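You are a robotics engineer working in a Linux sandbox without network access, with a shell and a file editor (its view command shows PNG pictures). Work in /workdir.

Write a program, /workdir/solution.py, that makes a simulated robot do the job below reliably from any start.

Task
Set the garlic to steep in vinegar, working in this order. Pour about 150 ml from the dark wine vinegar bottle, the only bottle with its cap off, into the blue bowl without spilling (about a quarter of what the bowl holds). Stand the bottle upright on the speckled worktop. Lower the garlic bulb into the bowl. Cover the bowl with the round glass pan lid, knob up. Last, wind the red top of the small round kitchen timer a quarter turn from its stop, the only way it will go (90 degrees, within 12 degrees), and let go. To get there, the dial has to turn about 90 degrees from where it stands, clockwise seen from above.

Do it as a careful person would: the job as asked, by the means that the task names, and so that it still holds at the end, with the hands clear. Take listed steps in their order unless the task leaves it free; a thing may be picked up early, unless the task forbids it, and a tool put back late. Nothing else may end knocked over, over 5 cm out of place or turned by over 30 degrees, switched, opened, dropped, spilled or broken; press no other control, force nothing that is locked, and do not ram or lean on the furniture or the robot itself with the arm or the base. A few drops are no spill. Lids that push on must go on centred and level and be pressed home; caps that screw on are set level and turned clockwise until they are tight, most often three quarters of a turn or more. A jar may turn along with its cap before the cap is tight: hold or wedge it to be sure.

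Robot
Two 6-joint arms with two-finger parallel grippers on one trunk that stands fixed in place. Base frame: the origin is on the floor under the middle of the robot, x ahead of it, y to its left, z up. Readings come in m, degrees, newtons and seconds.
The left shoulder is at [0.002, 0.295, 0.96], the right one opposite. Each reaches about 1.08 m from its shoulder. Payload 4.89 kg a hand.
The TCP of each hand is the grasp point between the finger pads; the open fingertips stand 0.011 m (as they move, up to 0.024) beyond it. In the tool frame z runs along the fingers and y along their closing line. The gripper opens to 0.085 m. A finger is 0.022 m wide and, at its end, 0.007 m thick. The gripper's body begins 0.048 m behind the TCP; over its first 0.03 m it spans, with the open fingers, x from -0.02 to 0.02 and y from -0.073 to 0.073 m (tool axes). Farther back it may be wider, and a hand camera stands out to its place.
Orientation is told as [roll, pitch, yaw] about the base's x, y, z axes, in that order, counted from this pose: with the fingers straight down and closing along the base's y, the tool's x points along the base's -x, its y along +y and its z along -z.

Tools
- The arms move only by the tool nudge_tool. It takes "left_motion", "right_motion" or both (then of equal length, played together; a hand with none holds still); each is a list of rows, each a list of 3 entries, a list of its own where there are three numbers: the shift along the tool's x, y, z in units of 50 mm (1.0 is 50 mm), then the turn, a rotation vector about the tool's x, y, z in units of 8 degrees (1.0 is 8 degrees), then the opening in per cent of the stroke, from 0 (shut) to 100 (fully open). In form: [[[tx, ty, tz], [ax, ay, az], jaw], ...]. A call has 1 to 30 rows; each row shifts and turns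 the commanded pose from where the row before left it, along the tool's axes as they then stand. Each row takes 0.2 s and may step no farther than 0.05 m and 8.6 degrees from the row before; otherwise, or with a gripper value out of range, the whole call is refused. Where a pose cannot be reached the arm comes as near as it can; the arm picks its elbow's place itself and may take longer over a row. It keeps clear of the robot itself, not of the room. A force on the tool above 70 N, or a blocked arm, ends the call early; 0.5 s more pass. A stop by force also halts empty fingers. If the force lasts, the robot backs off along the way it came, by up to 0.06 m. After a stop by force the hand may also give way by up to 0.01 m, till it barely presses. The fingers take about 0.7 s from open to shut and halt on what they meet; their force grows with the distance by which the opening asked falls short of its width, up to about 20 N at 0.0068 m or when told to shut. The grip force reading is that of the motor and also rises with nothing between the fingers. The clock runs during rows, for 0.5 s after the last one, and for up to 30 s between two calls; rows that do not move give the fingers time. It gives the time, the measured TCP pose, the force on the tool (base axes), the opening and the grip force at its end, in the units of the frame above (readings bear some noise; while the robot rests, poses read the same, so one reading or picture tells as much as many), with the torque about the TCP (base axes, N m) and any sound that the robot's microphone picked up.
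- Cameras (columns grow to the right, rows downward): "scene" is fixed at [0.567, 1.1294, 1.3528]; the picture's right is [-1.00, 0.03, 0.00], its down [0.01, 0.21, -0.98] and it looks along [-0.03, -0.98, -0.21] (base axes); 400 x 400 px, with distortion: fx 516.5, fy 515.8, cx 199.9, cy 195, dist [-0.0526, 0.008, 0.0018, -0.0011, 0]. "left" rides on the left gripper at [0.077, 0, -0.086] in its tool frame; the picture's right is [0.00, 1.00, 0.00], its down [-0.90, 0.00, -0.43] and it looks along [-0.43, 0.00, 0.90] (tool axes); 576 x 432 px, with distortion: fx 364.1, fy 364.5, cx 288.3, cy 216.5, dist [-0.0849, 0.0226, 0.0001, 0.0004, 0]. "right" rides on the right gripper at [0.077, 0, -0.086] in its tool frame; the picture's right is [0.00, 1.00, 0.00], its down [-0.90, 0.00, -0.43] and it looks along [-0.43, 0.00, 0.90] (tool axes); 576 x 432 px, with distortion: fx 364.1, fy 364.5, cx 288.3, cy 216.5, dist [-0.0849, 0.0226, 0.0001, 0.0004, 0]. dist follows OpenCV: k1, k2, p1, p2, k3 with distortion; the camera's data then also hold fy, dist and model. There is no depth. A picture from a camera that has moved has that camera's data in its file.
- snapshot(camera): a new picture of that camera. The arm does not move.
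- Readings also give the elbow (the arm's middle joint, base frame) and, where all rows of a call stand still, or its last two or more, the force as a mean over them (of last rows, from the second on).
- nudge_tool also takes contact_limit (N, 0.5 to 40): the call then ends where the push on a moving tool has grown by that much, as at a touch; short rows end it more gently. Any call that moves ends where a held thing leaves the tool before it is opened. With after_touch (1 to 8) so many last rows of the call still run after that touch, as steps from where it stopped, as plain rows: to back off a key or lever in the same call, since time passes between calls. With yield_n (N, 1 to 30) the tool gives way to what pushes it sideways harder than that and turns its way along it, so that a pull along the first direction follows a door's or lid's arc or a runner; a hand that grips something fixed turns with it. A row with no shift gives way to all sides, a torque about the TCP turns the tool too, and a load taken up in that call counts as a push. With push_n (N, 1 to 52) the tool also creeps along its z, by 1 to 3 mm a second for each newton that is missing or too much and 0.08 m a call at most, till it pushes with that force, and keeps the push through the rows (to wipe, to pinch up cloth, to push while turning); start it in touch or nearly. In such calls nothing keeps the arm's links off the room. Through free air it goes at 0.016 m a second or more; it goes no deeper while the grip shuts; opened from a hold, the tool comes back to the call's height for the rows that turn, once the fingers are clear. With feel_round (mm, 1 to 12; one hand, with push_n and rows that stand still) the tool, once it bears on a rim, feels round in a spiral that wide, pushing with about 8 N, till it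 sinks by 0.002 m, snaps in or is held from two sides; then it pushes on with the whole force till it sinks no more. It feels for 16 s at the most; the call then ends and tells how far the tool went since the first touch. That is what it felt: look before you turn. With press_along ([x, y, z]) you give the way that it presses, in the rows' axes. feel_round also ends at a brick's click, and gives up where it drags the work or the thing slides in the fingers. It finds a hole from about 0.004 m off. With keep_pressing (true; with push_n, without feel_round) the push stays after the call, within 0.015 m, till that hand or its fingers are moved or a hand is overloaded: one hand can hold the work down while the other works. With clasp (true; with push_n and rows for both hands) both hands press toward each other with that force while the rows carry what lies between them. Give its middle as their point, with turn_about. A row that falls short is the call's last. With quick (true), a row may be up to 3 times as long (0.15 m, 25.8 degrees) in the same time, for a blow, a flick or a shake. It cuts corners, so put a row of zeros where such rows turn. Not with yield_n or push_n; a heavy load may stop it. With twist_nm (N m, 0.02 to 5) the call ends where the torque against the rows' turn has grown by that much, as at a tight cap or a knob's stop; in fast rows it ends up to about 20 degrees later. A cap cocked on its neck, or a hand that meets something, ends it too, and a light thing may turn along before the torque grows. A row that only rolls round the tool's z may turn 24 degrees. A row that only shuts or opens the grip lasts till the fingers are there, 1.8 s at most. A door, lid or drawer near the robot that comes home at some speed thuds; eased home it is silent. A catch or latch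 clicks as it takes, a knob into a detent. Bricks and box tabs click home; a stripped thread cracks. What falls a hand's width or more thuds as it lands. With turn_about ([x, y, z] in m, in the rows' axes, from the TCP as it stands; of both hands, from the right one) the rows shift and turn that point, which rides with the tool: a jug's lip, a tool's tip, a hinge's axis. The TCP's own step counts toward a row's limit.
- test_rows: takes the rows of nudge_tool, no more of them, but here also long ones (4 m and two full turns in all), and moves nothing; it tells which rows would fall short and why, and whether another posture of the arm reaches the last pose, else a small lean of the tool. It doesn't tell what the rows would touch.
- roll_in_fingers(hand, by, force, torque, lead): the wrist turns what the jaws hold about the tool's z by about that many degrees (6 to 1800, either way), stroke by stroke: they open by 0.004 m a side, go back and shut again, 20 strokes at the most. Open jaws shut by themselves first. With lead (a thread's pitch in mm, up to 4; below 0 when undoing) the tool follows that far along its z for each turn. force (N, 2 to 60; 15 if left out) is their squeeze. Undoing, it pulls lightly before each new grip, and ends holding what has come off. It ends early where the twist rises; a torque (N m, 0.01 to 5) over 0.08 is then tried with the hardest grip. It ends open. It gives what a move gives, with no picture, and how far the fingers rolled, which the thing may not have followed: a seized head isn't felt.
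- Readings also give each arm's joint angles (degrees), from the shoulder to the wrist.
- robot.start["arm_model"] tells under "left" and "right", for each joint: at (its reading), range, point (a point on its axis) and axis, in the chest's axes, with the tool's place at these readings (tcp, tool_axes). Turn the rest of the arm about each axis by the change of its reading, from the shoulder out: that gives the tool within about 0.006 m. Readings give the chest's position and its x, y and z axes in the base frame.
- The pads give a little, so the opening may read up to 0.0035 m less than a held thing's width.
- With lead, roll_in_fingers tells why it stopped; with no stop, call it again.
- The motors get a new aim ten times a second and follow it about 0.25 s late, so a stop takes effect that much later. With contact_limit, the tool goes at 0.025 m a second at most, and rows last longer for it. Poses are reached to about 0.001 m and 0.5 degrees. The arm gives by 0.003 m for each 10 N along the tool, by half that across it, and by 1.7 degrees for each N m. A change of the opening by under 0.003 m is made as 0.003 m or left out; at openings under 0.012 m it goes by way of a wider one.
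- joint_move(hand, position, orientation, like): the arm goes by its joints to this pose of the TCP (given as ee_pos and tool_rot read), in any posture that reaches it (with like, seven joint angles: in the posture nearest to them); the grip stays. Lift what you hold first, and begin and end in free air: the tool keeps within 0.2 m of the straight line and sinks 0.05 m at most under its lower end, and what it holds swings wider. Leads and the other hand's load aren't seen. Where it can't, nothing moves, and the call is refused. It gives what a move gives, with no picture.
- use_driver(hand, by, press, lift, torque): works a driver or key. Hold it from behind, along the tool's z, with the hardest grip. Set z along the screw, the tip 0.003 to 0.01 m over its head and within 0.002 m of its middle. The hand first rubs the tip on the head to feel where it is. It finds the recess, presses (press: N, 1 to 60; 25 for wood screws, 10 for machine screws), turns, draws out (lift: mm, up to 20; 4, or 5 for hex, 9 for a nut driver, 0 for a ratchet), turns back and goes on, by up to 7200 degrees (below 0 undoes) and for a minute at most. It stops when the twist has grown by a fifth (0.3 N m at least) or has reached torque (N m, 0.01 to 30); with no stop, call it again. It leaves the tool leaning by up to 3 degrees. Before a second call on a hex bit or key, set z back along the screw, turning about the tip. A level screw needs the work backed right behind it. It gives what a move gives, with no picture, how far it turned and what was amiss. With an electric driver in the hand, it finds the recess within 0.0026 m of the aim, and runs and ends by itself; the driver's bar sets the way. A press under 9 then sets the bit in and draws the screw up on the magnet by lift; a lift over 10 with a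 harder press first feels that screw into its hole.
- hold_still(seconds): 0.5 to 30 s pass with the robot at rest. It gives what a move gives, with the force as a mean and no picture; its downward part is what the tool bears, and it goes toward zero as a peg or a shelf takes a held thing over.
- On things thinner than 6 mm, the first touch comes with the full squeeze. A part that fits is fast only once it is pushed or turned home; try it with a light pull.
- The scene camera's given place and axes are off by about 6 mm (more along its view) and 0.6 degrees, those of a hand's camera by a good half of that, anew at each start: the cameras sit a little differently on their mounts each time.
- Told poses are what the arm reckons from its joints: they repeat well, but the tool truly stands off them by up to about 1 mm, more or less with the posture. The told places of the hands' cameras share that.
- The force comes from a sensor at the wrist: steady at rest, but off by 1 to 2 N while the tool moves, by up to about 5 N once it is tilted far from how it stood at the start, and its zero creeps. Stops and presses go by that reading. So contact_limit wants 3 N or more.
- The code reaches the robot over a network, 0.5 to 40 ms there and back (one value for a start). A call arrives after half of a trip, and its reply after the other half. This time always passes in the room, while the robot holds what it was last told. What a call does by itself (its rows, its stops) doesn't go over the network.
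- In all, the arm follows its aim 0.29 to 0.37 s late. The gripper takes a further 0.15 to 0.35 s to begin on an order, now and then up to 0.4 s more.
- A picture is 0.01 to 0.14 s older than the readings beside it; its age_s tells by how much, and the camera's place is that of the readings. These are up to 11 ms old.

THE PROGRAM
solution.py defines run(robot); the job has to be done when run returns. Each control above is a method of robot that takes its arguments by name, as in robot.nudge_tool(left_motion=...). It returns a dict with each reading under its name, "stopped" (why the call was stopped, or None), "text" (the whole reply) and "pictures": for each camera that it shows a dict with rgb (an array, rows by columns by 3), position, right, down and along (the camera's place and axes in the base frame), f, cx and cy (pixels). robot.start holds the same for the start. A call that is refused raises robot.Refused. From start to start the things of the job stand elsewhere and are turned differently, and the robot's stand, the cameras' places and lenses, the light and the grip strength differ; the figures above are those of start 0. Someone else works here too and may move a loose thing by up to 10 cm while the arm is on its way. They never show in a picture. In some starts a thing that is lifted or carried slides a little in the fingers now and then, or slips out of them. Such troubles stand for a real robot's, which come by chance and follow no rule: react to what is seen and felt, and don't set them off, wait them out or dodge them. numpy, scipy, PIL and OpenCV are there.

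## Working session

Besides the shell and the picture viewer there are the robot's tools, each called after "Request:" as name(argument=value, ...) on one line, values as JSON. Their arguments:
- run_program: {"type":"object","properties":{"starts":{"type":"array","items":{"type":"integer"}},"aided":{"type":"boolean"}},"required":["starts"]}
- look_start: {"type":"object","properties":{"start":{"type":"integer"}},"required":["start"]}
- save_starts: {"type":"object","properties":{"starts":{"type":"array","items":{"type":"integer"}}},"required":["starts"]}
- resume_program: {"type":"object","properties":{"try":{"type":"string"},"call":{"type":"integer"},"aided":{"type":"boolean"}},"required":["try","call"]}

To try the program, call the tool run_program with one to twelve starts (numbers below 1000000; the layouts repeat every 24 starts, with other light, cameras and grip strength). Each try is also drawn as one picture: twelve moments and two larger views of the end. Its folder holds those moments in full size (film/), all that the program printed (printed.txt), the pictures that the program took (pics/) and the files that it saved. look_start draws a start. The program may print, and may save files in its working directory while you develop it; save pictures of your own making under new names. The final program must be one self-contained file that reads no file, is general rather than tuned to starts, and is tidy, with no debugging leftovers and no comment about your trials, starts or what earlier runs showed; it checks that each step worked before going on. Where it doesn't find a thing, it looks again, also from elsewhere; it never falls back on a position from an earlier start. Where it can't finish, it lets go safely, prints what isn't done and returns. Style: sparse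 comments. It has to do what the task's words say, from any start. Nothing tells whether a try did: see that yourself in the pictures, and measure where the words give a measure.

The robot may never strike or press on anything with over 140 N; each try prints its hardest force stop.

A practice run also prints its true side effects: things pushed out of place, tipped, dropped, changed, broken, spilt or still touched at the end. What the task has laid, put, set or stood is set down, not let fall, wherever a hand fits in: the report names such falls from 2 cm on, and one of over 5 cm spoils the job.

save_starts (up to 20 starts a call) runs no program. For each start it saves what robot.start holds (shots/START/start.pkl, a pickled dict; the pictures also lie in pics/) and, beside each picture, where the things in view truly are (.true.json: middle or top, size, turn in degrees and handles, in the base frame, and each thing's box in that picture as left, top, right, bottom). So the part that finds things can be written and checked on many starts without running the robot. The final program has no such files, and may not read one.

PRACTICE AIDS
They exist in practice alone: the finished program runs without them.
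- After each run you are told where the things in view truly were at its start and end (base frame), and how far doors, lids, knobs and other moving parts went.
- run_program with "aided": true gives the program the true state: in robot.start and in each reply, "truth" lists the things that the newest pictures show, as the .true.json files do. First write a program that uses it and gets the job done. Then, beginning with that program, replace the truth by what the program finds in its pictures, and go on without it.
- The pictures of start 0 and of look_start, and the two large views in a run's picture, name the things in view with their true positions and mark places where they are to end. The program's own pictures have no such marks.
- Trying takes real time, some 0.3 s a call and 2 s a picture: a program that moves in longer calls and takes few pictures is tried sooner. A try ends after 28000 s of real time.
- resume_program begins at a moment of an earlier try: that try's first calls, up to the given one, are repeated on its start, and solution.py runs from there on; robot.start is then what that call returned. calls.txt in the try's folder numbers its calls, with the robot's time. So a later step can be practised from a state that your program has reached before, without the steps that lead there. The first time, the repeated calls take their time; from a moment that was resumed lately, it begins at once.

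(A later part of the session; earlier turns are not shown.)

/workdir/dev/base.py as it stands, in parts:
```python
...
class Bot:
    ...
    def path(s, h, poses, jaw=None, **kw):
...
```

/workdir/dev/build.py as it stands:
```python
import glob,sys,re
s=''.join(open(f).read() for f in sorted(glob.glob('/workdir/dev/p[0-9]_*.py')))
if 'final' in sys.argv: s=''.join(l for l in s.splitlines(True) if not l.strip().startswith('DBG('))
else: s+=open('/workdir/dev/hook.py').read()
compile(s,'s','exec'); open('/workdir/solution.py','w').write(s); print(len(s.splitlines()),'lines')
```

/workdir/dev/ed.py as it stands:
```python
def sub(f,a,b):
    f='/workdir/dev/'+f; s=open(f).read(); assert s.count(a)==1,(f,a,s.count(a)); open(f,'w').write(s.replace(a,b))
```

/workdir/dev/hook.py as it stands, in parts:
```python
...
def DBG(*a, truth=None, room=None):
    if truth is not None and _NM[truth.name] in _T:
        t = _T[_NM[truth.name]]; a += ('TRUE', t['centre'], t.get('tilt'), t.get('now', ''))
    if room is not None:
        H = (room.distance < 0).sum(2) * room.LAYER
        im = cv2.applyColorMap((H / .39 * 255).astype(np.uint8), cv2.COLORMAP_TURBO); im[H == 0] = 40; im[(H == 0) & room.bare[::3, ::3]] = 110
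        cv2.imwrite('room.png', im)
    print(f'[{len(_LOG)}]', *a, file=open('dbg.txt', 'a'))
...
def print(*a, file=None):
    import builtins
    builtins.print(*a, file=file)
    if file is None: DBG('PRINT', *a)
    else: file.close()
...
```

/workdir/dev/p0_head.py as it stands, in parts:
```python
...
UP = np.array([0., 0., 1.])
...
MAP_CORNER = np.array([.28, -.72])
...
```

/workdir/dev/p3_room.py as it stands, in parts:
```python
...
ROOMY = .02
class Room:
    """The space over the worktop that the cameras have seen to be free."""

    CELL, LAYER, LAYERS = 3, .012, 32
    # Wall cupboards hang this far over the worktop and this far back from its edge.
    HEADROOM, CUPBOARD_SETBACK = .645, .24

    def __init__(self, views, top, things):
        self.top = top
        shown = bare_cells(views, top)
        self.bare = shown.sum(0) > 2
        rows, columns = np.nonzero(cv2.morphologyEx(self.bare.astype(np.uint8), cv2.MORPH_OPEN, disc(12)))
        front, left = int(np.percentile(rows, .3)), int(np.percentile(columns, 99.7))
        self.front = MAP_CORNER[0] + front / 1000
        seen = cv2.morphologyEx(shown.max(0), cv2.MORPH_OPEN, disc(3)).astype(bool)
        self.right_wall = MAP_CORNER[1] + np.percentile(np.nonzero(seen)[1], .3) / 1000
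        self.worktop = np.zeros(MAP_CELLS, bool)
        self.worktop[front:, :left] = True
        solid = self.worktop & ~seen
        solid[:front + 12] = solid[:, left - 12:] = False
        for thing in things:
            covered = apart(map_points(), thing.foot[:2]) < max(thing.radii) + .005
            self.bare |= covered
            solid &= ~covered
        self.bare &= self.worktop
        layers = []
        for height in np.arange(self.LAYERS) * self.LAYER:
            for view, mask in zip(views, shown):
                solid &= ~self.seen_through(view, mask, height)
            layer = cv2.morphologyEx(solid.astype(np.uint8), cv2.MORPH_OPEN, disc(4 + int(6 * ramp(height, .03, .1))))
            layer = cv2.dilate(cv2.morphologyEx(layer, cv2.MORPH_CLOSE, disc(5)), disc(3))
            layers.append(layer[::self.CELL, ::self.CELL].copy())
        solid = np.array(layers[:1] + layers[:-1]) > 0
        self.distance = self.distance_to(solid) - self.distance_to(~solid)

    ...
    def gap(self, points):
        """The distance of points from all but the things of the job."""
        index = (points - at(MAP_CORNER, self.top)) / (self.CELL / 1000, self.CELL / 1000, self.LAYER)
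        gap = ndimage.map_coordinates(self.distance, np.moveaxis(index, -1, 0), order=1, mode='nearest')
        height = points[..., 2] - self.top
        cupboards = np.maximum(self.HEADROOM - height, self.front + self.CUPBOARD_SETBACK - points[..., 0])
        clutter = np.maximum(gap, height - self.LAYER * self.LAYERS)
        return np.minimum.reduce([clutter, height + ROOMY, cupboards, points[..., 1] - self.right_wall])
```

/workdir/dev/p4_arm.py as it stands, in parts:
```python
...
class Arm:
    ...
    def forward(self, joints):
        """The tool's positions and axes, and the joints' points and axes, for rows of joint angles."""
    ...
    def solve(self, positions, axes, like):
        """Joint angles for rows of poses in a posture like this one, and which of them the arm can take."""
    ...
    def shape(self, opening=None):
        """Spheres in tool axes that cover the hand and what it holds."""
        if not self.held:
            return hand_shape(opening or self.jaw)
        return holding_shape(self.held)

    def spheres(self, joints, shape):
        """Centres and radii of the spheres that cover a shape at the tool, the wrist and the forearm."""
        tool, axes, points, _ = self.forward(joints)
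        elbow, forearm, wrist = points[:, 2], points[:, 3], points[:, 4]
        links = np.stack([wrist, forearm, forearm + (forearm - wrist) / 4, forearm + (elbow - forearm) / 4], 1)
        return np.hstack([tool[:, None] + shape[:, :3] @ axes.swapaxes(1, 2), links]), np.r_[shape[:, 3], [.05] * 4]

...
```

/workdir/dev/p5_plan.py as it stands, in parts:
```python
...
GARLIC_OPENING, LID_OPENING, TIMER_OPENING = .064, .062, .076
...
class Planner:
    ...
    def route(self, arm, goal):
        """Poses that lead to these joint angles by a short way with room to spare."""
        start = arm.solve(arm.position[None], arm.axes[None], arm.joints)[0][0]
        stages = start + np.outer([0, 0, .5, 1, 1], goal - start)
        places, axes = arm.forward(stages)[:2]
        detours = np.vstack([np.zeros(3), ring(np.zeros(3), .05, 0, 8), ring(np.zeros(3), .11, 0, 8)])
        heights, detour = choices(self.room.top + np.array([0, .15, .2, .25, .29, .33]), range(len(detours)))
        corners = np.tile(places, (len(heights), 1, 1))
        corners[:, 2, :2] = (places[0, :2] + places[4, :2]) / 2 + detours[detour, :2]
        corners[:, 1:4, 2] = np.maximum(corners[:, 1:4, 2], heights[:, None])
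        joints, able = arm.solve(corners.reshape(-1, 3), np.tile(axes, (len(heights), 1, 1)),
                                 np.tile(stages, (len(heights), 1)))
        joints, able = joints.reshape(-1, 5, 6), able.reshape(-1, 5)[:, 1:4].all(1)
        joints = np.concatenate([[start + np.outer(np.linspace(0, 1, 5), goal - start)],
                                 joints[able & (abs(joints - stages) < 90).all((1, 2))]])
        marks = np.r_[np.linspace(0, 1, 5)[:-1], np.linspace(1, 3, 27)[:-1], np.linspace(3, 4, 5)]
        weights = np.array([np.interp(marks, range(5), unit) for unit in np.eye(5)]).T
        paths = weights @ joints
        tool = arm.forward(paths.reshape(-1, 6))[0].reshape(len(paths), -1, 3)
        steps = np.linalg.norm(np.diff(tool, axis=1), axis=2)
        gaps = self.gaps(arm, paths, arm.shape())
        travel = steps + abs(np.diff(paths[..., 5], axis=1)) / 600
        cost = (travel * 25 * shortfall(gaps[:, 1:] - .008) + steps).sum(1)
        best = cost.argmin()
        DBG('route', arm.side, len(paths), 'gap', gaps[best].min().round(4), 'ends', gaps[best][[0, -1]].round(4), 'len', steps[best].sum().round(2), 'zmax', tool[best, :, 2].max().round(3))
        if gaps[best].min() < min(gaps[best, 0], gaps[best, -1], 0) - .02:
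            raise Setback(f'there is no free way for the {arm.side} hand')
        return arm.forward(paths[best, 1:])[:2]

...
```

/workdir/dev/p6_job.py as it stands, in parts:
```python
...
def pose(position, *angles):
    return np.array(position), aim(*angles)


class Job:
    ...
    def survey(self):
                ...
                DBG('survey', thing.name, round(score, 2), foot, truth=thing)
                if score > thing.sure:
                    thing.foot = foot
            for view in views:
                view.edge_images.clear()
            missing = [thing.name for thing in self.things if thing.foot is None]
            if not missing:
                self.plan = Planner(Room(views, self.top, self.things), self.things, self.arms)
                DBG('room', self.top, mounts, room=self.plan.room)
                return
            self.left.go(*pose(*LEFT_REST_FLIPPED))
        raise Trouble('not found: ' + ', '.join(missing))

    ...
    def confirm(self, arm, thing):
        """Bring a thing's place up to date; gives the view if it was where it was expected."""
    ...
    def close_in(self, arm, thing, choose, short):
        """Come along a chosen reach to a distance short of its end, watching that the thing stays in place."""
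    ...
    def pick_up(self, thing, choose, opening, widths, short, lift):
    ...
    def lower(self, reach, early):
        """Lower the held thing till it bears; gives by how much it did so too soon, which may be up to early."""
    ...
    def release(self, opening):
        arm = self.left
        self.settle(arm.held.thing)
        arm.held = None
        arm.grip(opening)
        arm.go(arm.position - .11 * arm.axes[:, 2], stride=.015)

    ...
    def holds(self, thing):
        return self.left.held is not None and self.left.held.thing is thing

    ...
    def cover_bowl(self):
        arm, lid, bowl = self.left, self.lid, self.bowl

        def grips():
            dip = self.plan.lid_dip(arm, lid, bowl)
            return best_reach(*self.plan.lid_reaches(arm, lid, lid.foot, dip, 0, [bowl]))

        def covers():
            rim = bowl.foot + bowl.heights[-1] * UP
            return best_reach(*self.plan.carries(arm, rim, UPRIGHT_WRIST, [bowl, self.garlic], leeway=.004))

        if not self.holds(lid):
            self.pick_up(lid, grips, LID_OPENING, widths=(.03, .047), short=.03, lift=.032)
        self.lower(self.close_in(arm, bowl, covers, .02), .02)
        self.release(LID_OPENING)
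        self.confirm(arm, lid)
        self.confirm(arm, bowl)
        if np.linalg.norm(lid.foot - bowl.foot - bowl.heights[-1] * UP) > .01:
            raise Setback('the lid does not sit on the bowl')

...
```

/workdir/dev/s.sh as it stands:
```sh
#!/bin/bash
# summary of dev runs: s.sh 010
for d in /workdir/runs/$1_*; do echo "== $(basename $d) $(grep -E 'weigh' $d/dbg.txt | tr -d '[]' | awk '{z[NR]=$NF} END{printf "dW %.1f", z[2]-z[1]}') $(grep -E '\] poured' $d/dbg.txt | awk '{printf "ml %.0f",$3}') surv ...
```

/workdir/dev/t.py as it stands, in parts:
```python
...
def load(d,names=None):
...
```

View /workdir/dev/m.png

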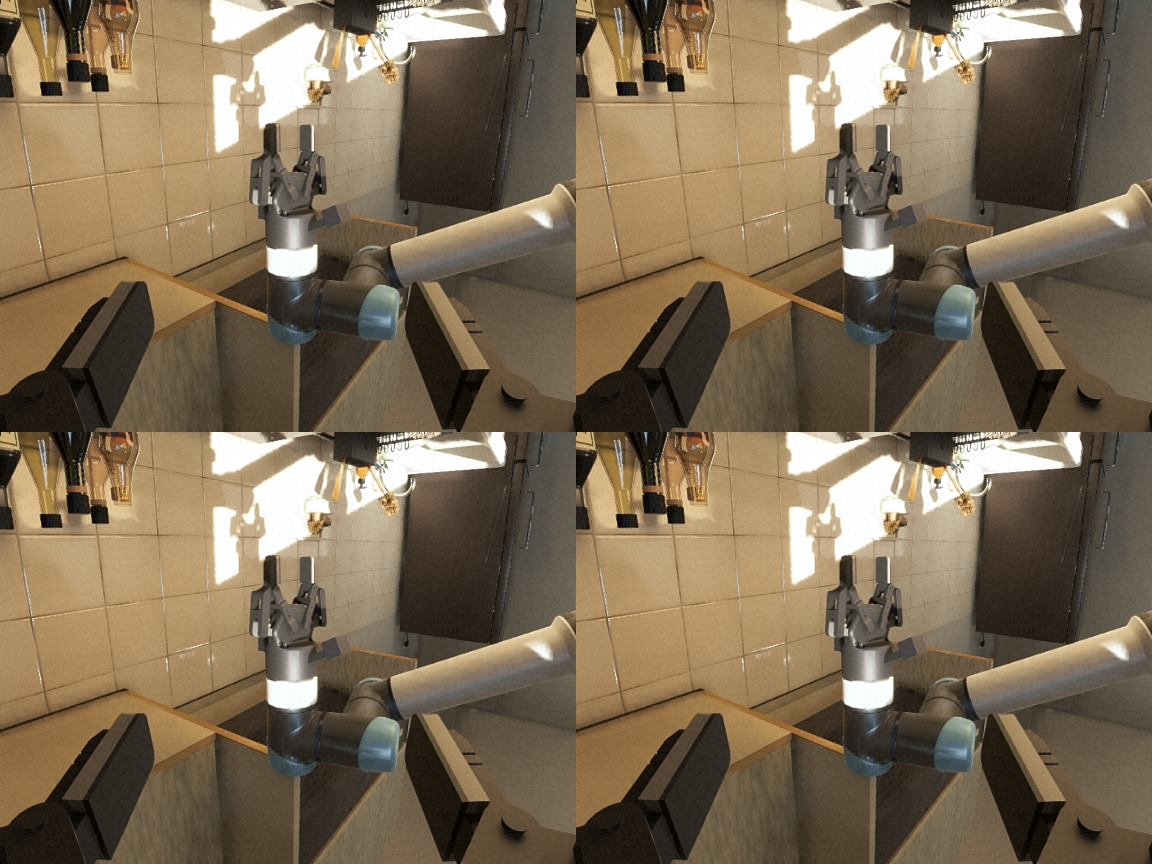

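```bash
cd /workdir; python3 - <<'E'
import json,cv2,numpy as np,pickle,sys
j=json.load(open('runs/026_start2415/pics/195_right.json'))
K=np.array([[j['f'],0,j['cx']],[0,j['fy'],j['cy']],[0,0,1]]); R=np.column_stack([j[k] for k in('right','down','along')]); p=np.array(j['position'])
def ray(u,v):
    x,y=cv2.undistortPoints(np.array([[[u,v]]],float),K,np.array(j['dist'],float)).ravel(); return R@[x,y,1]
for n,uv in dict(back=(128,258),cupb_front=(215,302),panel_mid=(265,324),far_back=(318,215),far_front=(416,228)).items():
    r=ray(*uv); print(n,(p+r*(1.592-p[2])/r[2]).round(3))
for n,uv in dict(edge1=(297,350),edge2=(297,425)).items():
    r=ray(*uv); print(n,(p+r*(.135-p[1])/r[1]).round(3))
sys.path.insert(0,'dev'); import final_v2 as F
class Rb: start=pickle.load(open('shots/15/start.pkl','rb'))
a=F.Arm(Rb,dict(Rb.start),'left')
q=np.array([[15.3,20.3,44.0,66.5,93.8,23.6]]); t,ax,pts,sp=a.forward(q); print('tcp',t.round(3),'\n',pts[0].round(3)); c,r=a.spheres(q,a.shape()); print(c[0,-4:].round(3))
for pos,*ang in [F.LEFT_REST]+F.LEFT_TOUR:
    P,A=F.pose(pos,*ang); q=a.solve(P[None],A[None],F.UPRIGHT_WRIST)[0]; pts=a.forward(q)[2][0]; print(pos,ang,'forearm',pts[3].round(3),'wrist',pts[4].round(3))
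im=cv2.imread('runs/026_start2415/pics/195_right.png')[200:432,150:450]; cv2.imwrite('dev/m.png',cv2.resize(im[::-1,::-1],None,fx=2.5,fy=2.5,interpolation=cv2.INTER_CUBIC))
E
```

```text
back [1.108 0.157 1.592]
cupb_front [0.78  0.133 1.592]
panel_mid [0.659 0.13  1.592]
far_back [0.933 0.763 1.592]
far_front [0.611 0.812 1.592]
edge1 [0.598 0.135 1.62 ]
edge2 [0.596 0.135 1.776]
tcp [[0.617 0.145 1.291]] 
 [[0.06  0.42  0.96 ]
 [0.024 0.287 0.96 ]
 [0.2   0.374 1.359]
 [0.541 0.281 1.529]
 [0.508 0.159 1.529]
 [0.609 0.138 1.433]]
[[0.508 0.159 1.529]
 [0.541 0.281 1.529]
 [0.55  0.312 1.529]
 [0.456 0.304 1.486]]
(0.48, 0.3, 1.28) [0, 90, 180] forearm [0.376 0.424 1.522] wrist [0.38  0.297 1.522]
(0.6, 0.2, 1.26) [-50, 90, 180] forearm [0.521 0.341 1.502] wrist [0.501 0.215 1.502]
(0.52, 0, 1.26) [0, 90, 180] forearm [0.497 0.16  1.502] wrist [0.433 0.05  1.502]
(0.66, 0.06, 1.27) [-30, 70, 90] forearm [0.539 0.252 1.464] wrist [0.499 0.131 1.464]
(0.72, 0.06, 1.27) [-60, 55, 0] forearm [0.583 0.321 1.427] wrist [0.561 0.196 1.427]
(0.6, 0.15, 1.27) [-30, 70, 90] forearm [0.46  0.334 1.465] wrist [0.436 0.21  1.465]
```

View /workdir/dev/m.png

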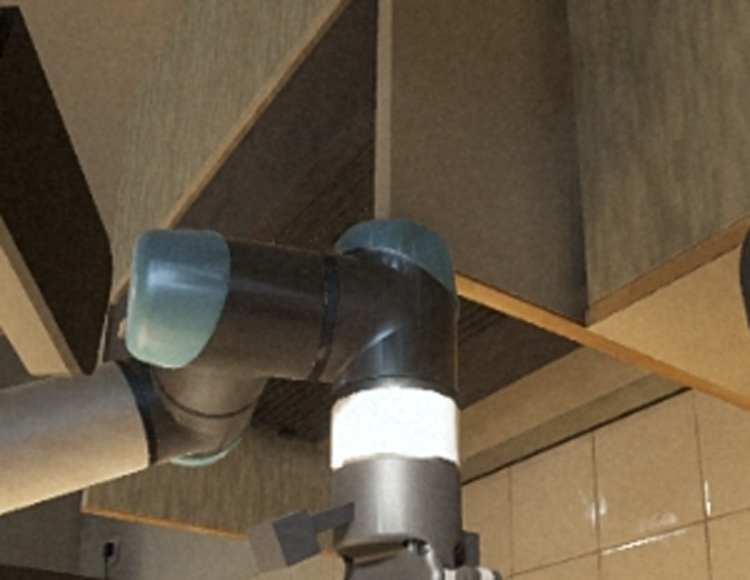

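```bash
cd /workdir/dev && python3 - <<'E'
from ed import sub
sub('p3_room.py', """    # Wall cupboards hang this far over the worktop and this far back from its edge.
    HEADROOM, CUPBOARD_SETBACK = .645, .24
""", """    # The wall cupboards and the side of the cooker hood hang this far over the worktop and back from its edge.
    HEADROOM, CUPBOARD_SETBACK, HOOD_SETBACK = .645, .24, .08
""")
sub('p3_room.py', "        self.front = MAP_CORNER[0] + front / 1000\n", "        self.front, self.left = MAP_CORNER + np.array([front, left]) / 1000\n")
sub('p3_room.py', """        cupboards = np.maximum(self.HEADROOM - height, self.front + self.CUPBOARD_SETBACK - points[..., 0])
""", """        behind = points[..., 0] - self.front
        hood = np.maximum(self.HOOD_SETBACK - behind, abs(points[..., 1] - self.left) - .04)
        overhead = np.maximum(self.HEADROOM - height, np.minimum(self.CUPBOARD_SETBACK - behind, hood))
""")
sub('p3_room.py', "height + ROOMY, cupboards,", "height + ROOMY, overhead,")
sub('p5_plan.py', "        corners[:, 2, :2] = (places[0, :2] + places[4, :2]) / 2 + detours[detour, :2]\n", "        corners[:, 2] = (places[0] + places[4]) / 2 + detours[detour]\n")
sub('p6_job.py', """        if not self.holds(lid):
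            self.pick_up(lid, grips, LID_OPENING, widths=(.03, .047), short=.03, lift=.032)
        self.lower(self.close_in(arm, bowl, covers, .02), .02)
        self.release(LID_OPENING)
        self.confirm(arm, lid)
        self.confirm(arm, bowl)
        if np.linalg.norm(lid.foot - bowl.foot - bowl.heights[-1] * UP) > .01:
""", """        def covered():
            return np.linalg.norm(lid.foot - bowl.foot - bowl.heights[-1] * UP) < .01

        if not self.holds(lid) and not covered():
            self.pick_up(lid, grips, LID_OPENING, widths=(.03, .047), short=.03, lift=.032)
        if self.holds(lid):
            self.lower(self.close_in(arm, bowl, covers, .02), .02)
            self.release(LID_OPENING)
        self.confirm(arm, lid)
        self.confirm(arm, bowl)
        if not covered():
""")
sub('p6_job.py', "DBG('room', self.top, mounts, room=self.plan.room)", "DBG('room', self.top, 'front', self.plan.room.front, 'left', self.plan.room.left, mounts, room=self.plan.room)")
E
cat > c60.py <<'E'
# least true clearance of the wrist cap from hood panel / cupboards along commanded rows: c60.py RUNPREFIX...
import glob,pickle,sys,json,numpy as np
from scipy.spatial.transform import Rotation as Ro
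def off(s):
    for f in glob.glob(f'/workdir/shots/{s%24}/pics/*.true.json'):
        d=json.load(open(f)); d=d if isinstance(d,list) else d.get('things')
        for t in d:
            if t['name']=='mixer lid': return np.array(t['centre'][:2])-(.72,-.37)
def box(p,lo,hi): return np.linalg.norm(np.maximum(np.maximum(np.array(lo)-p,p-np.array(hi)),0))
for pre in sys.argv[1:]:
  for f in sorted(glob.glob(f'/workdir/runs/{pre}_*/log.pk')):
    s=int(f.split('start')[1].split('/')[0]); o=off(s)
    if o is None: o=np.zeros(2)
    o=np.r_[o,0]; start,log=pickle.load(open(f,'rb')); st=dict(start); best=(9,); lean=0
    for i,(n,k,r) in enumerate(log,1):
        for h in('left','right'):
            rows=k.get(h+'_motion')
            if not rows: continue
            p=np.array(st[h+'_ee_pos']); A=Ro.from_euler('xyz',st[h+'_tool_rot'],degrees=True).as_matrix()@np.diag([-1,1,-1.])
            for sh,tu,_ in rows:
                p=p+A@np.array(sh)*.05; A=A@Ro.from_rotvec(np.radians(tu)*8).as_matrix(); c=p-.265*A[:,2]-o
                g=min(box(c,(.497,.13,1.592),(2,.152,3)),box(c,(.66,-2,1.592),(2,.14,3)))-.045
                if g<best[0]: best=(round(g,3),i,h,p.round(2).tolist())
        lean+='leant' in r.get('text','')
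        if n!='snapshot': st.update(r)
    print(f.split('/')[-2],*best,'LEANT' if lean else '')
E
python3 c60.py 011 012 014 019 | sort -k2 -g | head -8; cd /workdir && python3 dev/build.py
```

```text
012_start10 -0.005 172 left [0.61, 0.14, 1.29] 
012_start23 0.011 48 left [0.52, 0.06, 1.27] 
019_start29 0.018 203 left [0.52, 0.14, 1.26] 
019_start24 0.02 201 left [0.51, 0.17, 1.26] 
011_start0 0.022 15 left [0.58, 0.15, 1.26] 
011_start14 0.022 15 left [0.56, 0.1, 1.26] 
011_start17 0.022 15 left [0.58, 0.15, 1.26] 
011_start19 0.022 15 left [0.56, 0.1, 1.26] 
1556 lines
```

Request:
run_program(starts=[2415,409618,16,21], aided=true)

```text
start 2415: the program ran to its end; ended at 288 s after 180 calls; force stops 0; side effects: none; picture: runs/027_start2415/film.png
truly, at the start (base frame, m): wine vinegar bottle middle [0.877, 0.118, 1.071], turned 180.0 degrees; cereal bowl middle [0.66, -0.14, 0.979], turned -90.0 degrees; corner worktop top [0.78, -0.24, 0.945], turned -90.0 degrees; garlic bulb middle [0.792, 0.114, 0.973], turned 74.0 degrees; saucepan lid middle [0.578, 0.058, 0.974], turned 85.0 degrees; dial middle [0.514, -0.24, 0.993], turned to 0.0 degrees (shut 0.0, open 355.0); back large ring knob middle [0.49, 0.195, 0.872], turned to 0.0 degrees (shut 0.0, open 150.0); back small ring knob middle [0.49, 0.31, 0.872], turned to 0.0 degrees (shut 0.0, open 150.0); kitchen timer middle [0.514, -0.24, 0.962], turned -11.0 degrees; front small ring knob middle [0.49, 0.425, 0.872], turned to 0.0 degrees (shut 0.0, open 150.0)
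truly, at the end (base frame, m): wine vinegar bottle middle [0.854, 0.046, 1.071], turned 170.0 degrees; cereal bowl middle [0.66, -0.14, 0.979], turned -90.0 degrees; corner worktop top [0.78, -0.24, 0.945], turned -90.0 degrees; garlic bulb middle [0.657, -0.141, 0.981], turned 55.0 degrees; saucepan lid middle [0.66, -0.141, 1.042], turned 94.0 degrees; dial middle [0.514, -0.24, 0.993], turned to 90.8 degrees (shut 0.0, open 355.0); jug mixer plug middle [0.57, -0.628, 1.1], turned 180.0 degrees; mixer dial middle [0.629, -0.43, 0.989], turned to 0.0 degrees (shut 0.0, open 90.0); kitchen timer middle [0.514, -0.24, 0.962], turned -11.0 degrees; mixer lid middle [0.82, -0.37, 1.26], turned -90.0 degrees; back small ring knob middle [0.49, 0.31, 0.872], turned to 0.0 degrees (shut 0.0, open 150.0); mixer jug middle [0.767, -0.37, 1.129], turned -90.0 degrees; back large ring knob middle [0.49, 0.195, 0.872], turned to 0.0 degrees (shut 0.0, open 150.0); jug mixer cord middle [0.623, -0.584, 0.972]
truly, parts that move: dial turns from 0 (shut) to 355 (open) degrees: 0 at the start, 0 to 91.5 on the way, 90.8 at the end; back large ring knob turns from 0 (shut) to 150 (open) degrees: 0 at the start, 0 to 0 on the way, 0 at the end; back small ring knob turns from 0 (shut) to 150 (open) degrees: 0 at the start, 0 to 0 on the way, 0 at the end; front small ring knob turns from 0 (shut) to 150 (open) degrees: 0 at the start, 0 to 0 on the way, 0 at the end; mixer dial turns from 0 (shut) to 90 (open) degrees: 0 at the start, 0 to 0 on the way, 0 at the end; top corner unit drawer slides from 0 (shut) to 475 (open) mm: 0 at the start, 0 to 0 on the way, 0 at the end; oven temperature dial turns from 0 (shut) to 260 (open) degrees: 0 at the start, 0 to 0 on the way, 0 at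 the end
Done: about 156 ml poured, timer wound by 92 degrees
cpu 58 calls 180 rss 311

start 409618: the program ran to its end; ended at 273 s after 174 calls; force stops 0; side effects: none; picture: runs/027_start409618/film.png
truly, at the start (base frame, m): wine vinegar bottle middle [0.854, 0.06, 1.071], turned -159.0 degrees; cereal bowl middle [0.64, -0.201, 0.979], turned 2.0 degrees; garlic bulb middle [0.721, -0.012, 0.973], turned 75.0 degrees; saucepan lid middle [0.562, 0.013, 0.974], turned -78.0 degrees; dial middle [0.477, -0.331, 0.993], turned to 0.0 degrees (shut 0.0, open 355.0); kitchen timer middle [0.477, -0.331, 0.962], turned 170.0 degrees; mixer dial middle [0.579, -0.48, 0.989], turned to 0.0 degrees (shut 0.0, open 90.0); mixer jug middle [0.718, -0.42, 1.129], turned -90.0 degrees; jug mixer plug middle [0.52, -0.678, 1.1], turned -180.0 degrees; front large ring knob middle [0.44, 0.49, 0.872], turned to 0.0 degrees (shut 0.0, open 150.0); jug mixer middle [0.744, -0.42, 1.101], turned -90.0 degrees; jug mixer cord middle [0.573, -0.634, 0.972]; front small ring knob middle [0.44, 0.375, 0.872], turned to 0.0 degrees (shut 0.0, open 150.0)
truly, at the end (base frame, m): wine vinegar bottle middle [0.833, 0.048, 1.071], turned -151.0 degrees; cereal bowl middle [0.64, -0.201, 0.979], turned 2.0 degrees; garlic bulb middle [0.641, -0.201, 0.981], turned 55.0 degrees; saucepan lid middle [0.641, -0.197, 1.042], turned -58.0 degrees; dial middle [0.477, -0.331, 0.993], turned to 0.0 degrees (shut 0.0, open 355.0); bicarbonate lid middle [0.778, -0.1, 1.061], turned -162.0 degrees; mixer jug middle [0.718, -0.42, 1.129], turned -90.0 degrees; bicarbonate tub middle [0.778, -0.1, 1.004], turned -162.0 degrees; wine vinegar bottle cap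 middle [0.77, -0.23, 0.954], turned -90.0 degrees; mixer lid middle [0.77, -0.42, 1.26], turned -90.0 degrees; soy sauce bottle cap middle [0.885, -0.235, 1.112], turned -161.0 degrees; olive oil bottle cap middle [0.896, -0.145, 1.218], turned -98.0 degrees; kitchen timer middle [0.477, -0.331, 0.962], turned 170.0 degrees; walnut oil bottle cap middle [0.872, -0.04, 1.195], turned -134.0 degrees; olive oil bottle middle [0.896, -0.145, 1.087], turned -98.0 degrees; jug mixer middle [0.744, -0.42, 1.101], turned -90.0 degrees
truly, parts that move: dial turns from 0 (shut) to 355 (open) degrees: 0 at the start, 0 to 0 on the way, 0 at the end; mixer dial turns from 0 (shut) to 90 (open) degrees: 0 at the start, 0 to 0 on the way, 0 at the end; front large ring knob turns from 0 (shut) to 150 (open) degrees: 0 at the start, 0 to 0 on the way, 0 at the end; front small ring knob turns from 0 (shut) to 150 (open) degrees: 0 at the start, 0 to 0 on the way, 0 at the end; back small ring knob turns from 0 (shut) to 150 (open) degrees: 0 at the start, 0 to 0 on the way, 0 at the end; back large ring knob turns from 0 (shut) to 150 (open) degrees: 0 at the start, 0 to 0 on the way, 0 at the end; top corner unit drawer slides from 0 (shut) to 475 (open) mm: 0 at the start, 0 to 0 on the way, 0 at the end; oven temperature dial turns from 0 (shut) to 260 (open) degrees: 0 at the start, 0 to 0 on the way, 0 at the end
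wind_timer: there is no free way for the left hand
wind_timer: there is no free way for the left hand
wind_timer: there is no free way for the left hand
wind_timer: there is no free way for the left hand
wind_timer: there is no free way for the left hand
wind_timer: there is no free way for the left hand
wind_timer: there is no free way for the left hand
Stopped: there is no free way for the left hand. Not done: wind the timer, clear the hands
Could not clear the hands: there is no free way for the left hand
cpu 61 calls 174 rss 300

start 16: the program ran to its end; ended at 280 s after 178 calls; force stops 0; side effects: none; picture: runs/027_start16/film.png
truly, at the start (base frame, m): wine vinegar bottle middle [0.87, 0.114, 1.071], turned -97.0 degrees; cereal bowl middle [0.685, -0.143, 0.979], turned -88.0 degrees; corner worktop top [0.78, -0.24, 0.945], turned -90.0 degrees; garlic bulb middle [0.739, 0.002, 0.973], turned -176.0 degrees; saucepan lid middle [0.6, 0.04, 0.974], turned -90.0 degrees; dial middle [0.558, -0.378, 0.993], turned to 0.0 degrees (shut 0.0, open 355.0); front large ring knob middle [0.49, 0.54, 0.872], turned to 0.0 degrees (shut 0.0, open 150.0); front small ring knob middle [0.49, 0.425, 0.872], turned to 0.0 degrees (shut 0.0, open 150.0)
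truly, at the end (base frame, m): wine vinegar bottle middle [0.844, 0.106, 1.071], turned -87.0 degrees; cereal bowl middle [0.685, -0.143, 0.979], turned -88.0 degrees; corner worktop top [0.78, -0.24, 0.945], turned -90.0 degrees; garlic bulb middle [0.685, -0.143, 0.981], turned -166.0 degrees; saucepan lid middle [0.686, -0.141, 1.042], turned -110.0 degrees; dial middle [0.559, -0.378, 0.993], turned to 91.5 degrees (shut 0.0, open 355.0); jug mixer plug middle [0.57, -0.628, 1.1], turned -180.0 degrees; kitchen timer middle [0.559, -0.378, 0.962], turned -66.0 degrees; mixer dial middle [0.629, -0.43, 0.989], turned to 0.0 degrees (shut 0.0, open 90.0); mixer lid middle [0.82, -0.37, 1.26], turned -90.0 degrees; mixer jug middle [0.768, -0.37, 1.129], turned -90.0 degrees; jug mixer cord middle [0.623, -0.584, 0.972]
truly, parts that move: dial turns from 0 (shut) to 355 (open) degrees: 0 at the start, 0 to 92.3 on the way, 91.5 at the end; front large ring knob turns from 0 (shut) to 150 (open) degrees: 0 at the start, 0 to 0 on the way, 0 at the end; front small ring knob turns from 0 (shut) to 150 (open) degrees: 0 at the start, 0 to 0 on the way, 0 at the end; back small ring knob turns from 0 (shut) to 150 (open) degrees: 0 at the start, 0 to 0 on the way, 0 at the end; back large ring knob turns from 0 (shut) to 150 (open) degrees: 0 at the start, 0 to 0 on the way, 0 at the end; mixer dial turns from 0 (shut) to 90 (open) degrees: 0 at the start, 0 to 0 on the way, 0 at the end; top corner unit drawer slides from 0 (shut) to 475 (open) mm: 0 at the start, 0 to 0 on the way, 0 at the end
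Done: about 148 ml poured, timer wound by 92 degrees
cpu 58 calls 178 rss 306

start 21: the program ran to its end; ended at 283 s after 184 calls; force stops 0; side effects: none; picture: runs/027_start21/film.png
truly, at the start (base frame, m): wine vinegar bottle middle [0.854, 0.11, 1.071], turned -159.0 degrees; cereal bowl middle [0.561, -0.134, 0.979], turned 94.0 degrees; corner worktop top [0.73, -0.24, 0.945], turned -90.0 degrees; garlic bulb middle [0.812, 0.025, 0.973], turned -90.0 degrees; saucepan lid middle [0.567, 0.071, 0.974], turned 167.0 degrees; dial middle [0.513, -0.362, 0.993], turned to 0.0 degrees (shut 0.0, open 355.0); front large ring knob middle [0.44, 0.54, 0.872], turned to 0.0 degrees (shut 0.0, open 150.0); front small ring knob middle [0.44, 0.425, 0.872], turned to 0.0 degrees (shut 0.0, open 150.0); kitchen timer middle [0.513, -0.362, 0.962], turned -65.0 degrees
truly, at the end (base frame, m): wine vinegar bottle middle [0.712, -0.122, 1.071], turned -178.0 degrees; cereal bowl middle [0.561, -0.134, 0.979], turned 94.0 degrees; corner worktop top [0.73, -0.24, 0.945], turned -90.0 degrees; garlic bulb middle [0.556, -0.127, 0.981], turned -89.0 degrees; saucepan lid middle [0.561, -0.135, 1.042], turned 137.0 degrees; dial middle [0.512, -0.361, 0.993], turned to 90.8 degrees (shut 0.0, open 355.0); jug mixer plug middle [0.52, -0.628, 1.1], turned -180.0 degrees; kitchen timer middle [0.512, -0.361, 0.962], turned -65.0 degrees; mixer dial middle [0.579, -0.43, 0.989], turned to 0.0 degrees (shut 0.0, open 90.0); mixer lid middle [0.77, -0.37, 1.26], turned -90.0 degrees; mixer jug middle [0.718, -0.37, 1.129], turned -90.0 degrees; jug mixer cord middle [0.573, -0.584, 0.972]
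truly, parts that move: dial turns from 0 (shut) to 355 (open) degrees: 0 at the start, 0 to 91.6 on the way, 90.8 at the end; front large ring knob turns from 0 (shut) to 150 (open) degrees: 0 at the start, 0 to 0 on the way, 0 at the end; front small ring knob turns from 0 (shut) to 150 (open) degrees: 0 at the start, 0 to 0 on the way, 0 at the end; back small ring knob turns from 0 (shut) to 150 (open) degrees: 0 at the start, 0 to 0 on the way, 0 at the end; back large ring knob turns from 0 (shut) to 150 (open) degrees: 0 at the start, 0 to 0 on the way, 0 at the end; mixer dial turns from 0 (shut) to 90 (open) degrees: 0 at the start, 0 to 0 on the way, 0 at the end
Done: about 156 ml poured, timer wound by 92 degrees
cpu 58 calls 184 rss 312
```

```bash
cd /workdir/dev && python3 c60.py 027; grep -h "room" /workdir/runs/027_*/dbg.txt | cut -c1-90; bash s.sh 027
```

```text
027_start16 0.022 15 left [0.58, 0.15, 1.26] 
027_start21 0.022 15 left [0.58, 0.15, 1.26] 
027_start2415 0.022 15 left [0.58, 0.15, 1.26] 
027_start409618 0.022 15 left [0.57, 0.12, 1.26] 
[29] room 0.9452291653084712 front 0.484 left 0.15600000000000003 {'left': array([ 0.0004,
[29] room 0.9455353330277592 front 0.43300000000000005 left 0.15500000000000003 {'left': a
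[29] room 0.9447848339954784 front 0.48300000000000004 left 0.15400000000000003 {'left': a
[29] room 0.945079413654078 front 0.43400000000000005 left 0.10499999999999998 {'left': ar
== 027_start16 dW 0.0 ml 148 survey 0.78 0.83 0.54 0.84 0.95  gaps 0.022 0.0194 0.0594 0.0232  pour 0.0206 0.0208  minroute 0.0039 above 0.0003 0.0013 0.0005  searches 0
== 027_start21 dW 0.0 ml 156 survey 0.67 0.74 0.66 0.92 0.97  gaps 0.019 0.0064 0.0594 0.0188  pour 0.0189 0.0189  minroute -0.0004 above -0.0001 0.0033 0.0001  searches 0
== 027_start2415 dW 0.0 ml 156 survey 0.6 0.8 0.57 0.85 0.93  gaps 0.0224 0.0164 0.0594 0.038  pour 0.0177 0.0177  minroute -0.0002 above 0.0001 0.0006 0.0002  searches 0
== 027_start409618 dW 0.0 ml 157 survey 0.75 0.87 0.56 0.88 0.93  gaps 0.0212 0.0302 0.0594  pour 0.0172 0.0173 0.0173  minroute -0.0244 above 0.0036 -0.0003 0.0009 0.0001  searches 0
[174] PRINT wind_timer: there is no free way for the left hand
[174] PRINT wind_timer: there is no free way for the left hand
[174] PRINT wind_timer: there is no free way for the left hand
[174] PRINT wind_timer: there is no free way for the left hand
[174] PRINT wind_timer: there is no free way for the left hand
[174] PRINT wind_timer: there is no free way for the left hand
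[174] PRINT wind_timer: there is no free way for the left hand
[174] PRINT Stopped: there is no free way for the left hand. Not done: wind the timer, clear the hands
[174] PRINT Could not clear the hands: there is no free way for the left hand
```

```bash
cd /workdir/dev; ls; wc -l p*.py
```

```text
base.py
build.py
c1.py
c10.py
c11.py
c12.py
c13.py
c14.py
c15.py
c16.py
c17.py
c18.py
c19.py
c2.py
c20.py
c21.py
c22.py
c23.py
c24.py
c25.py
c26.py
c27.py
c28.py
c29.py
c3.py
c30.py
c31.py
c32.py
c33.py
c34.py
c35.py
c36.py
c37.py
c38.py
c39.py
c4.py
c40.py
c41.py
c5.py
c50.py
c51.py
c52.py
c53.py
c6.py
c60.py
c7.py
c8.py
c9.py
ed.py
final_v1.py
final_v2.py
fit.pk
hook.py
inhand.pk
k1.py
k2.py
lay.py
m.png
m2.png
mont.py
nook.py
p0_head.py
p1_view.py
p2_find.py
p3_room.py
p4_arm.py
p5_plan.py
p6_job.py
prof.py
s.sh
summ.py
summ2.py
t.py
vis.py
   89 p0_head.py
  165 p1_view.py
  208 p2_find.py
   77 p3_room.py
  169 p4_arm.py
  242 p5_plan.py
  482 p6_job.py
   25 prof.py
 1457 total
```

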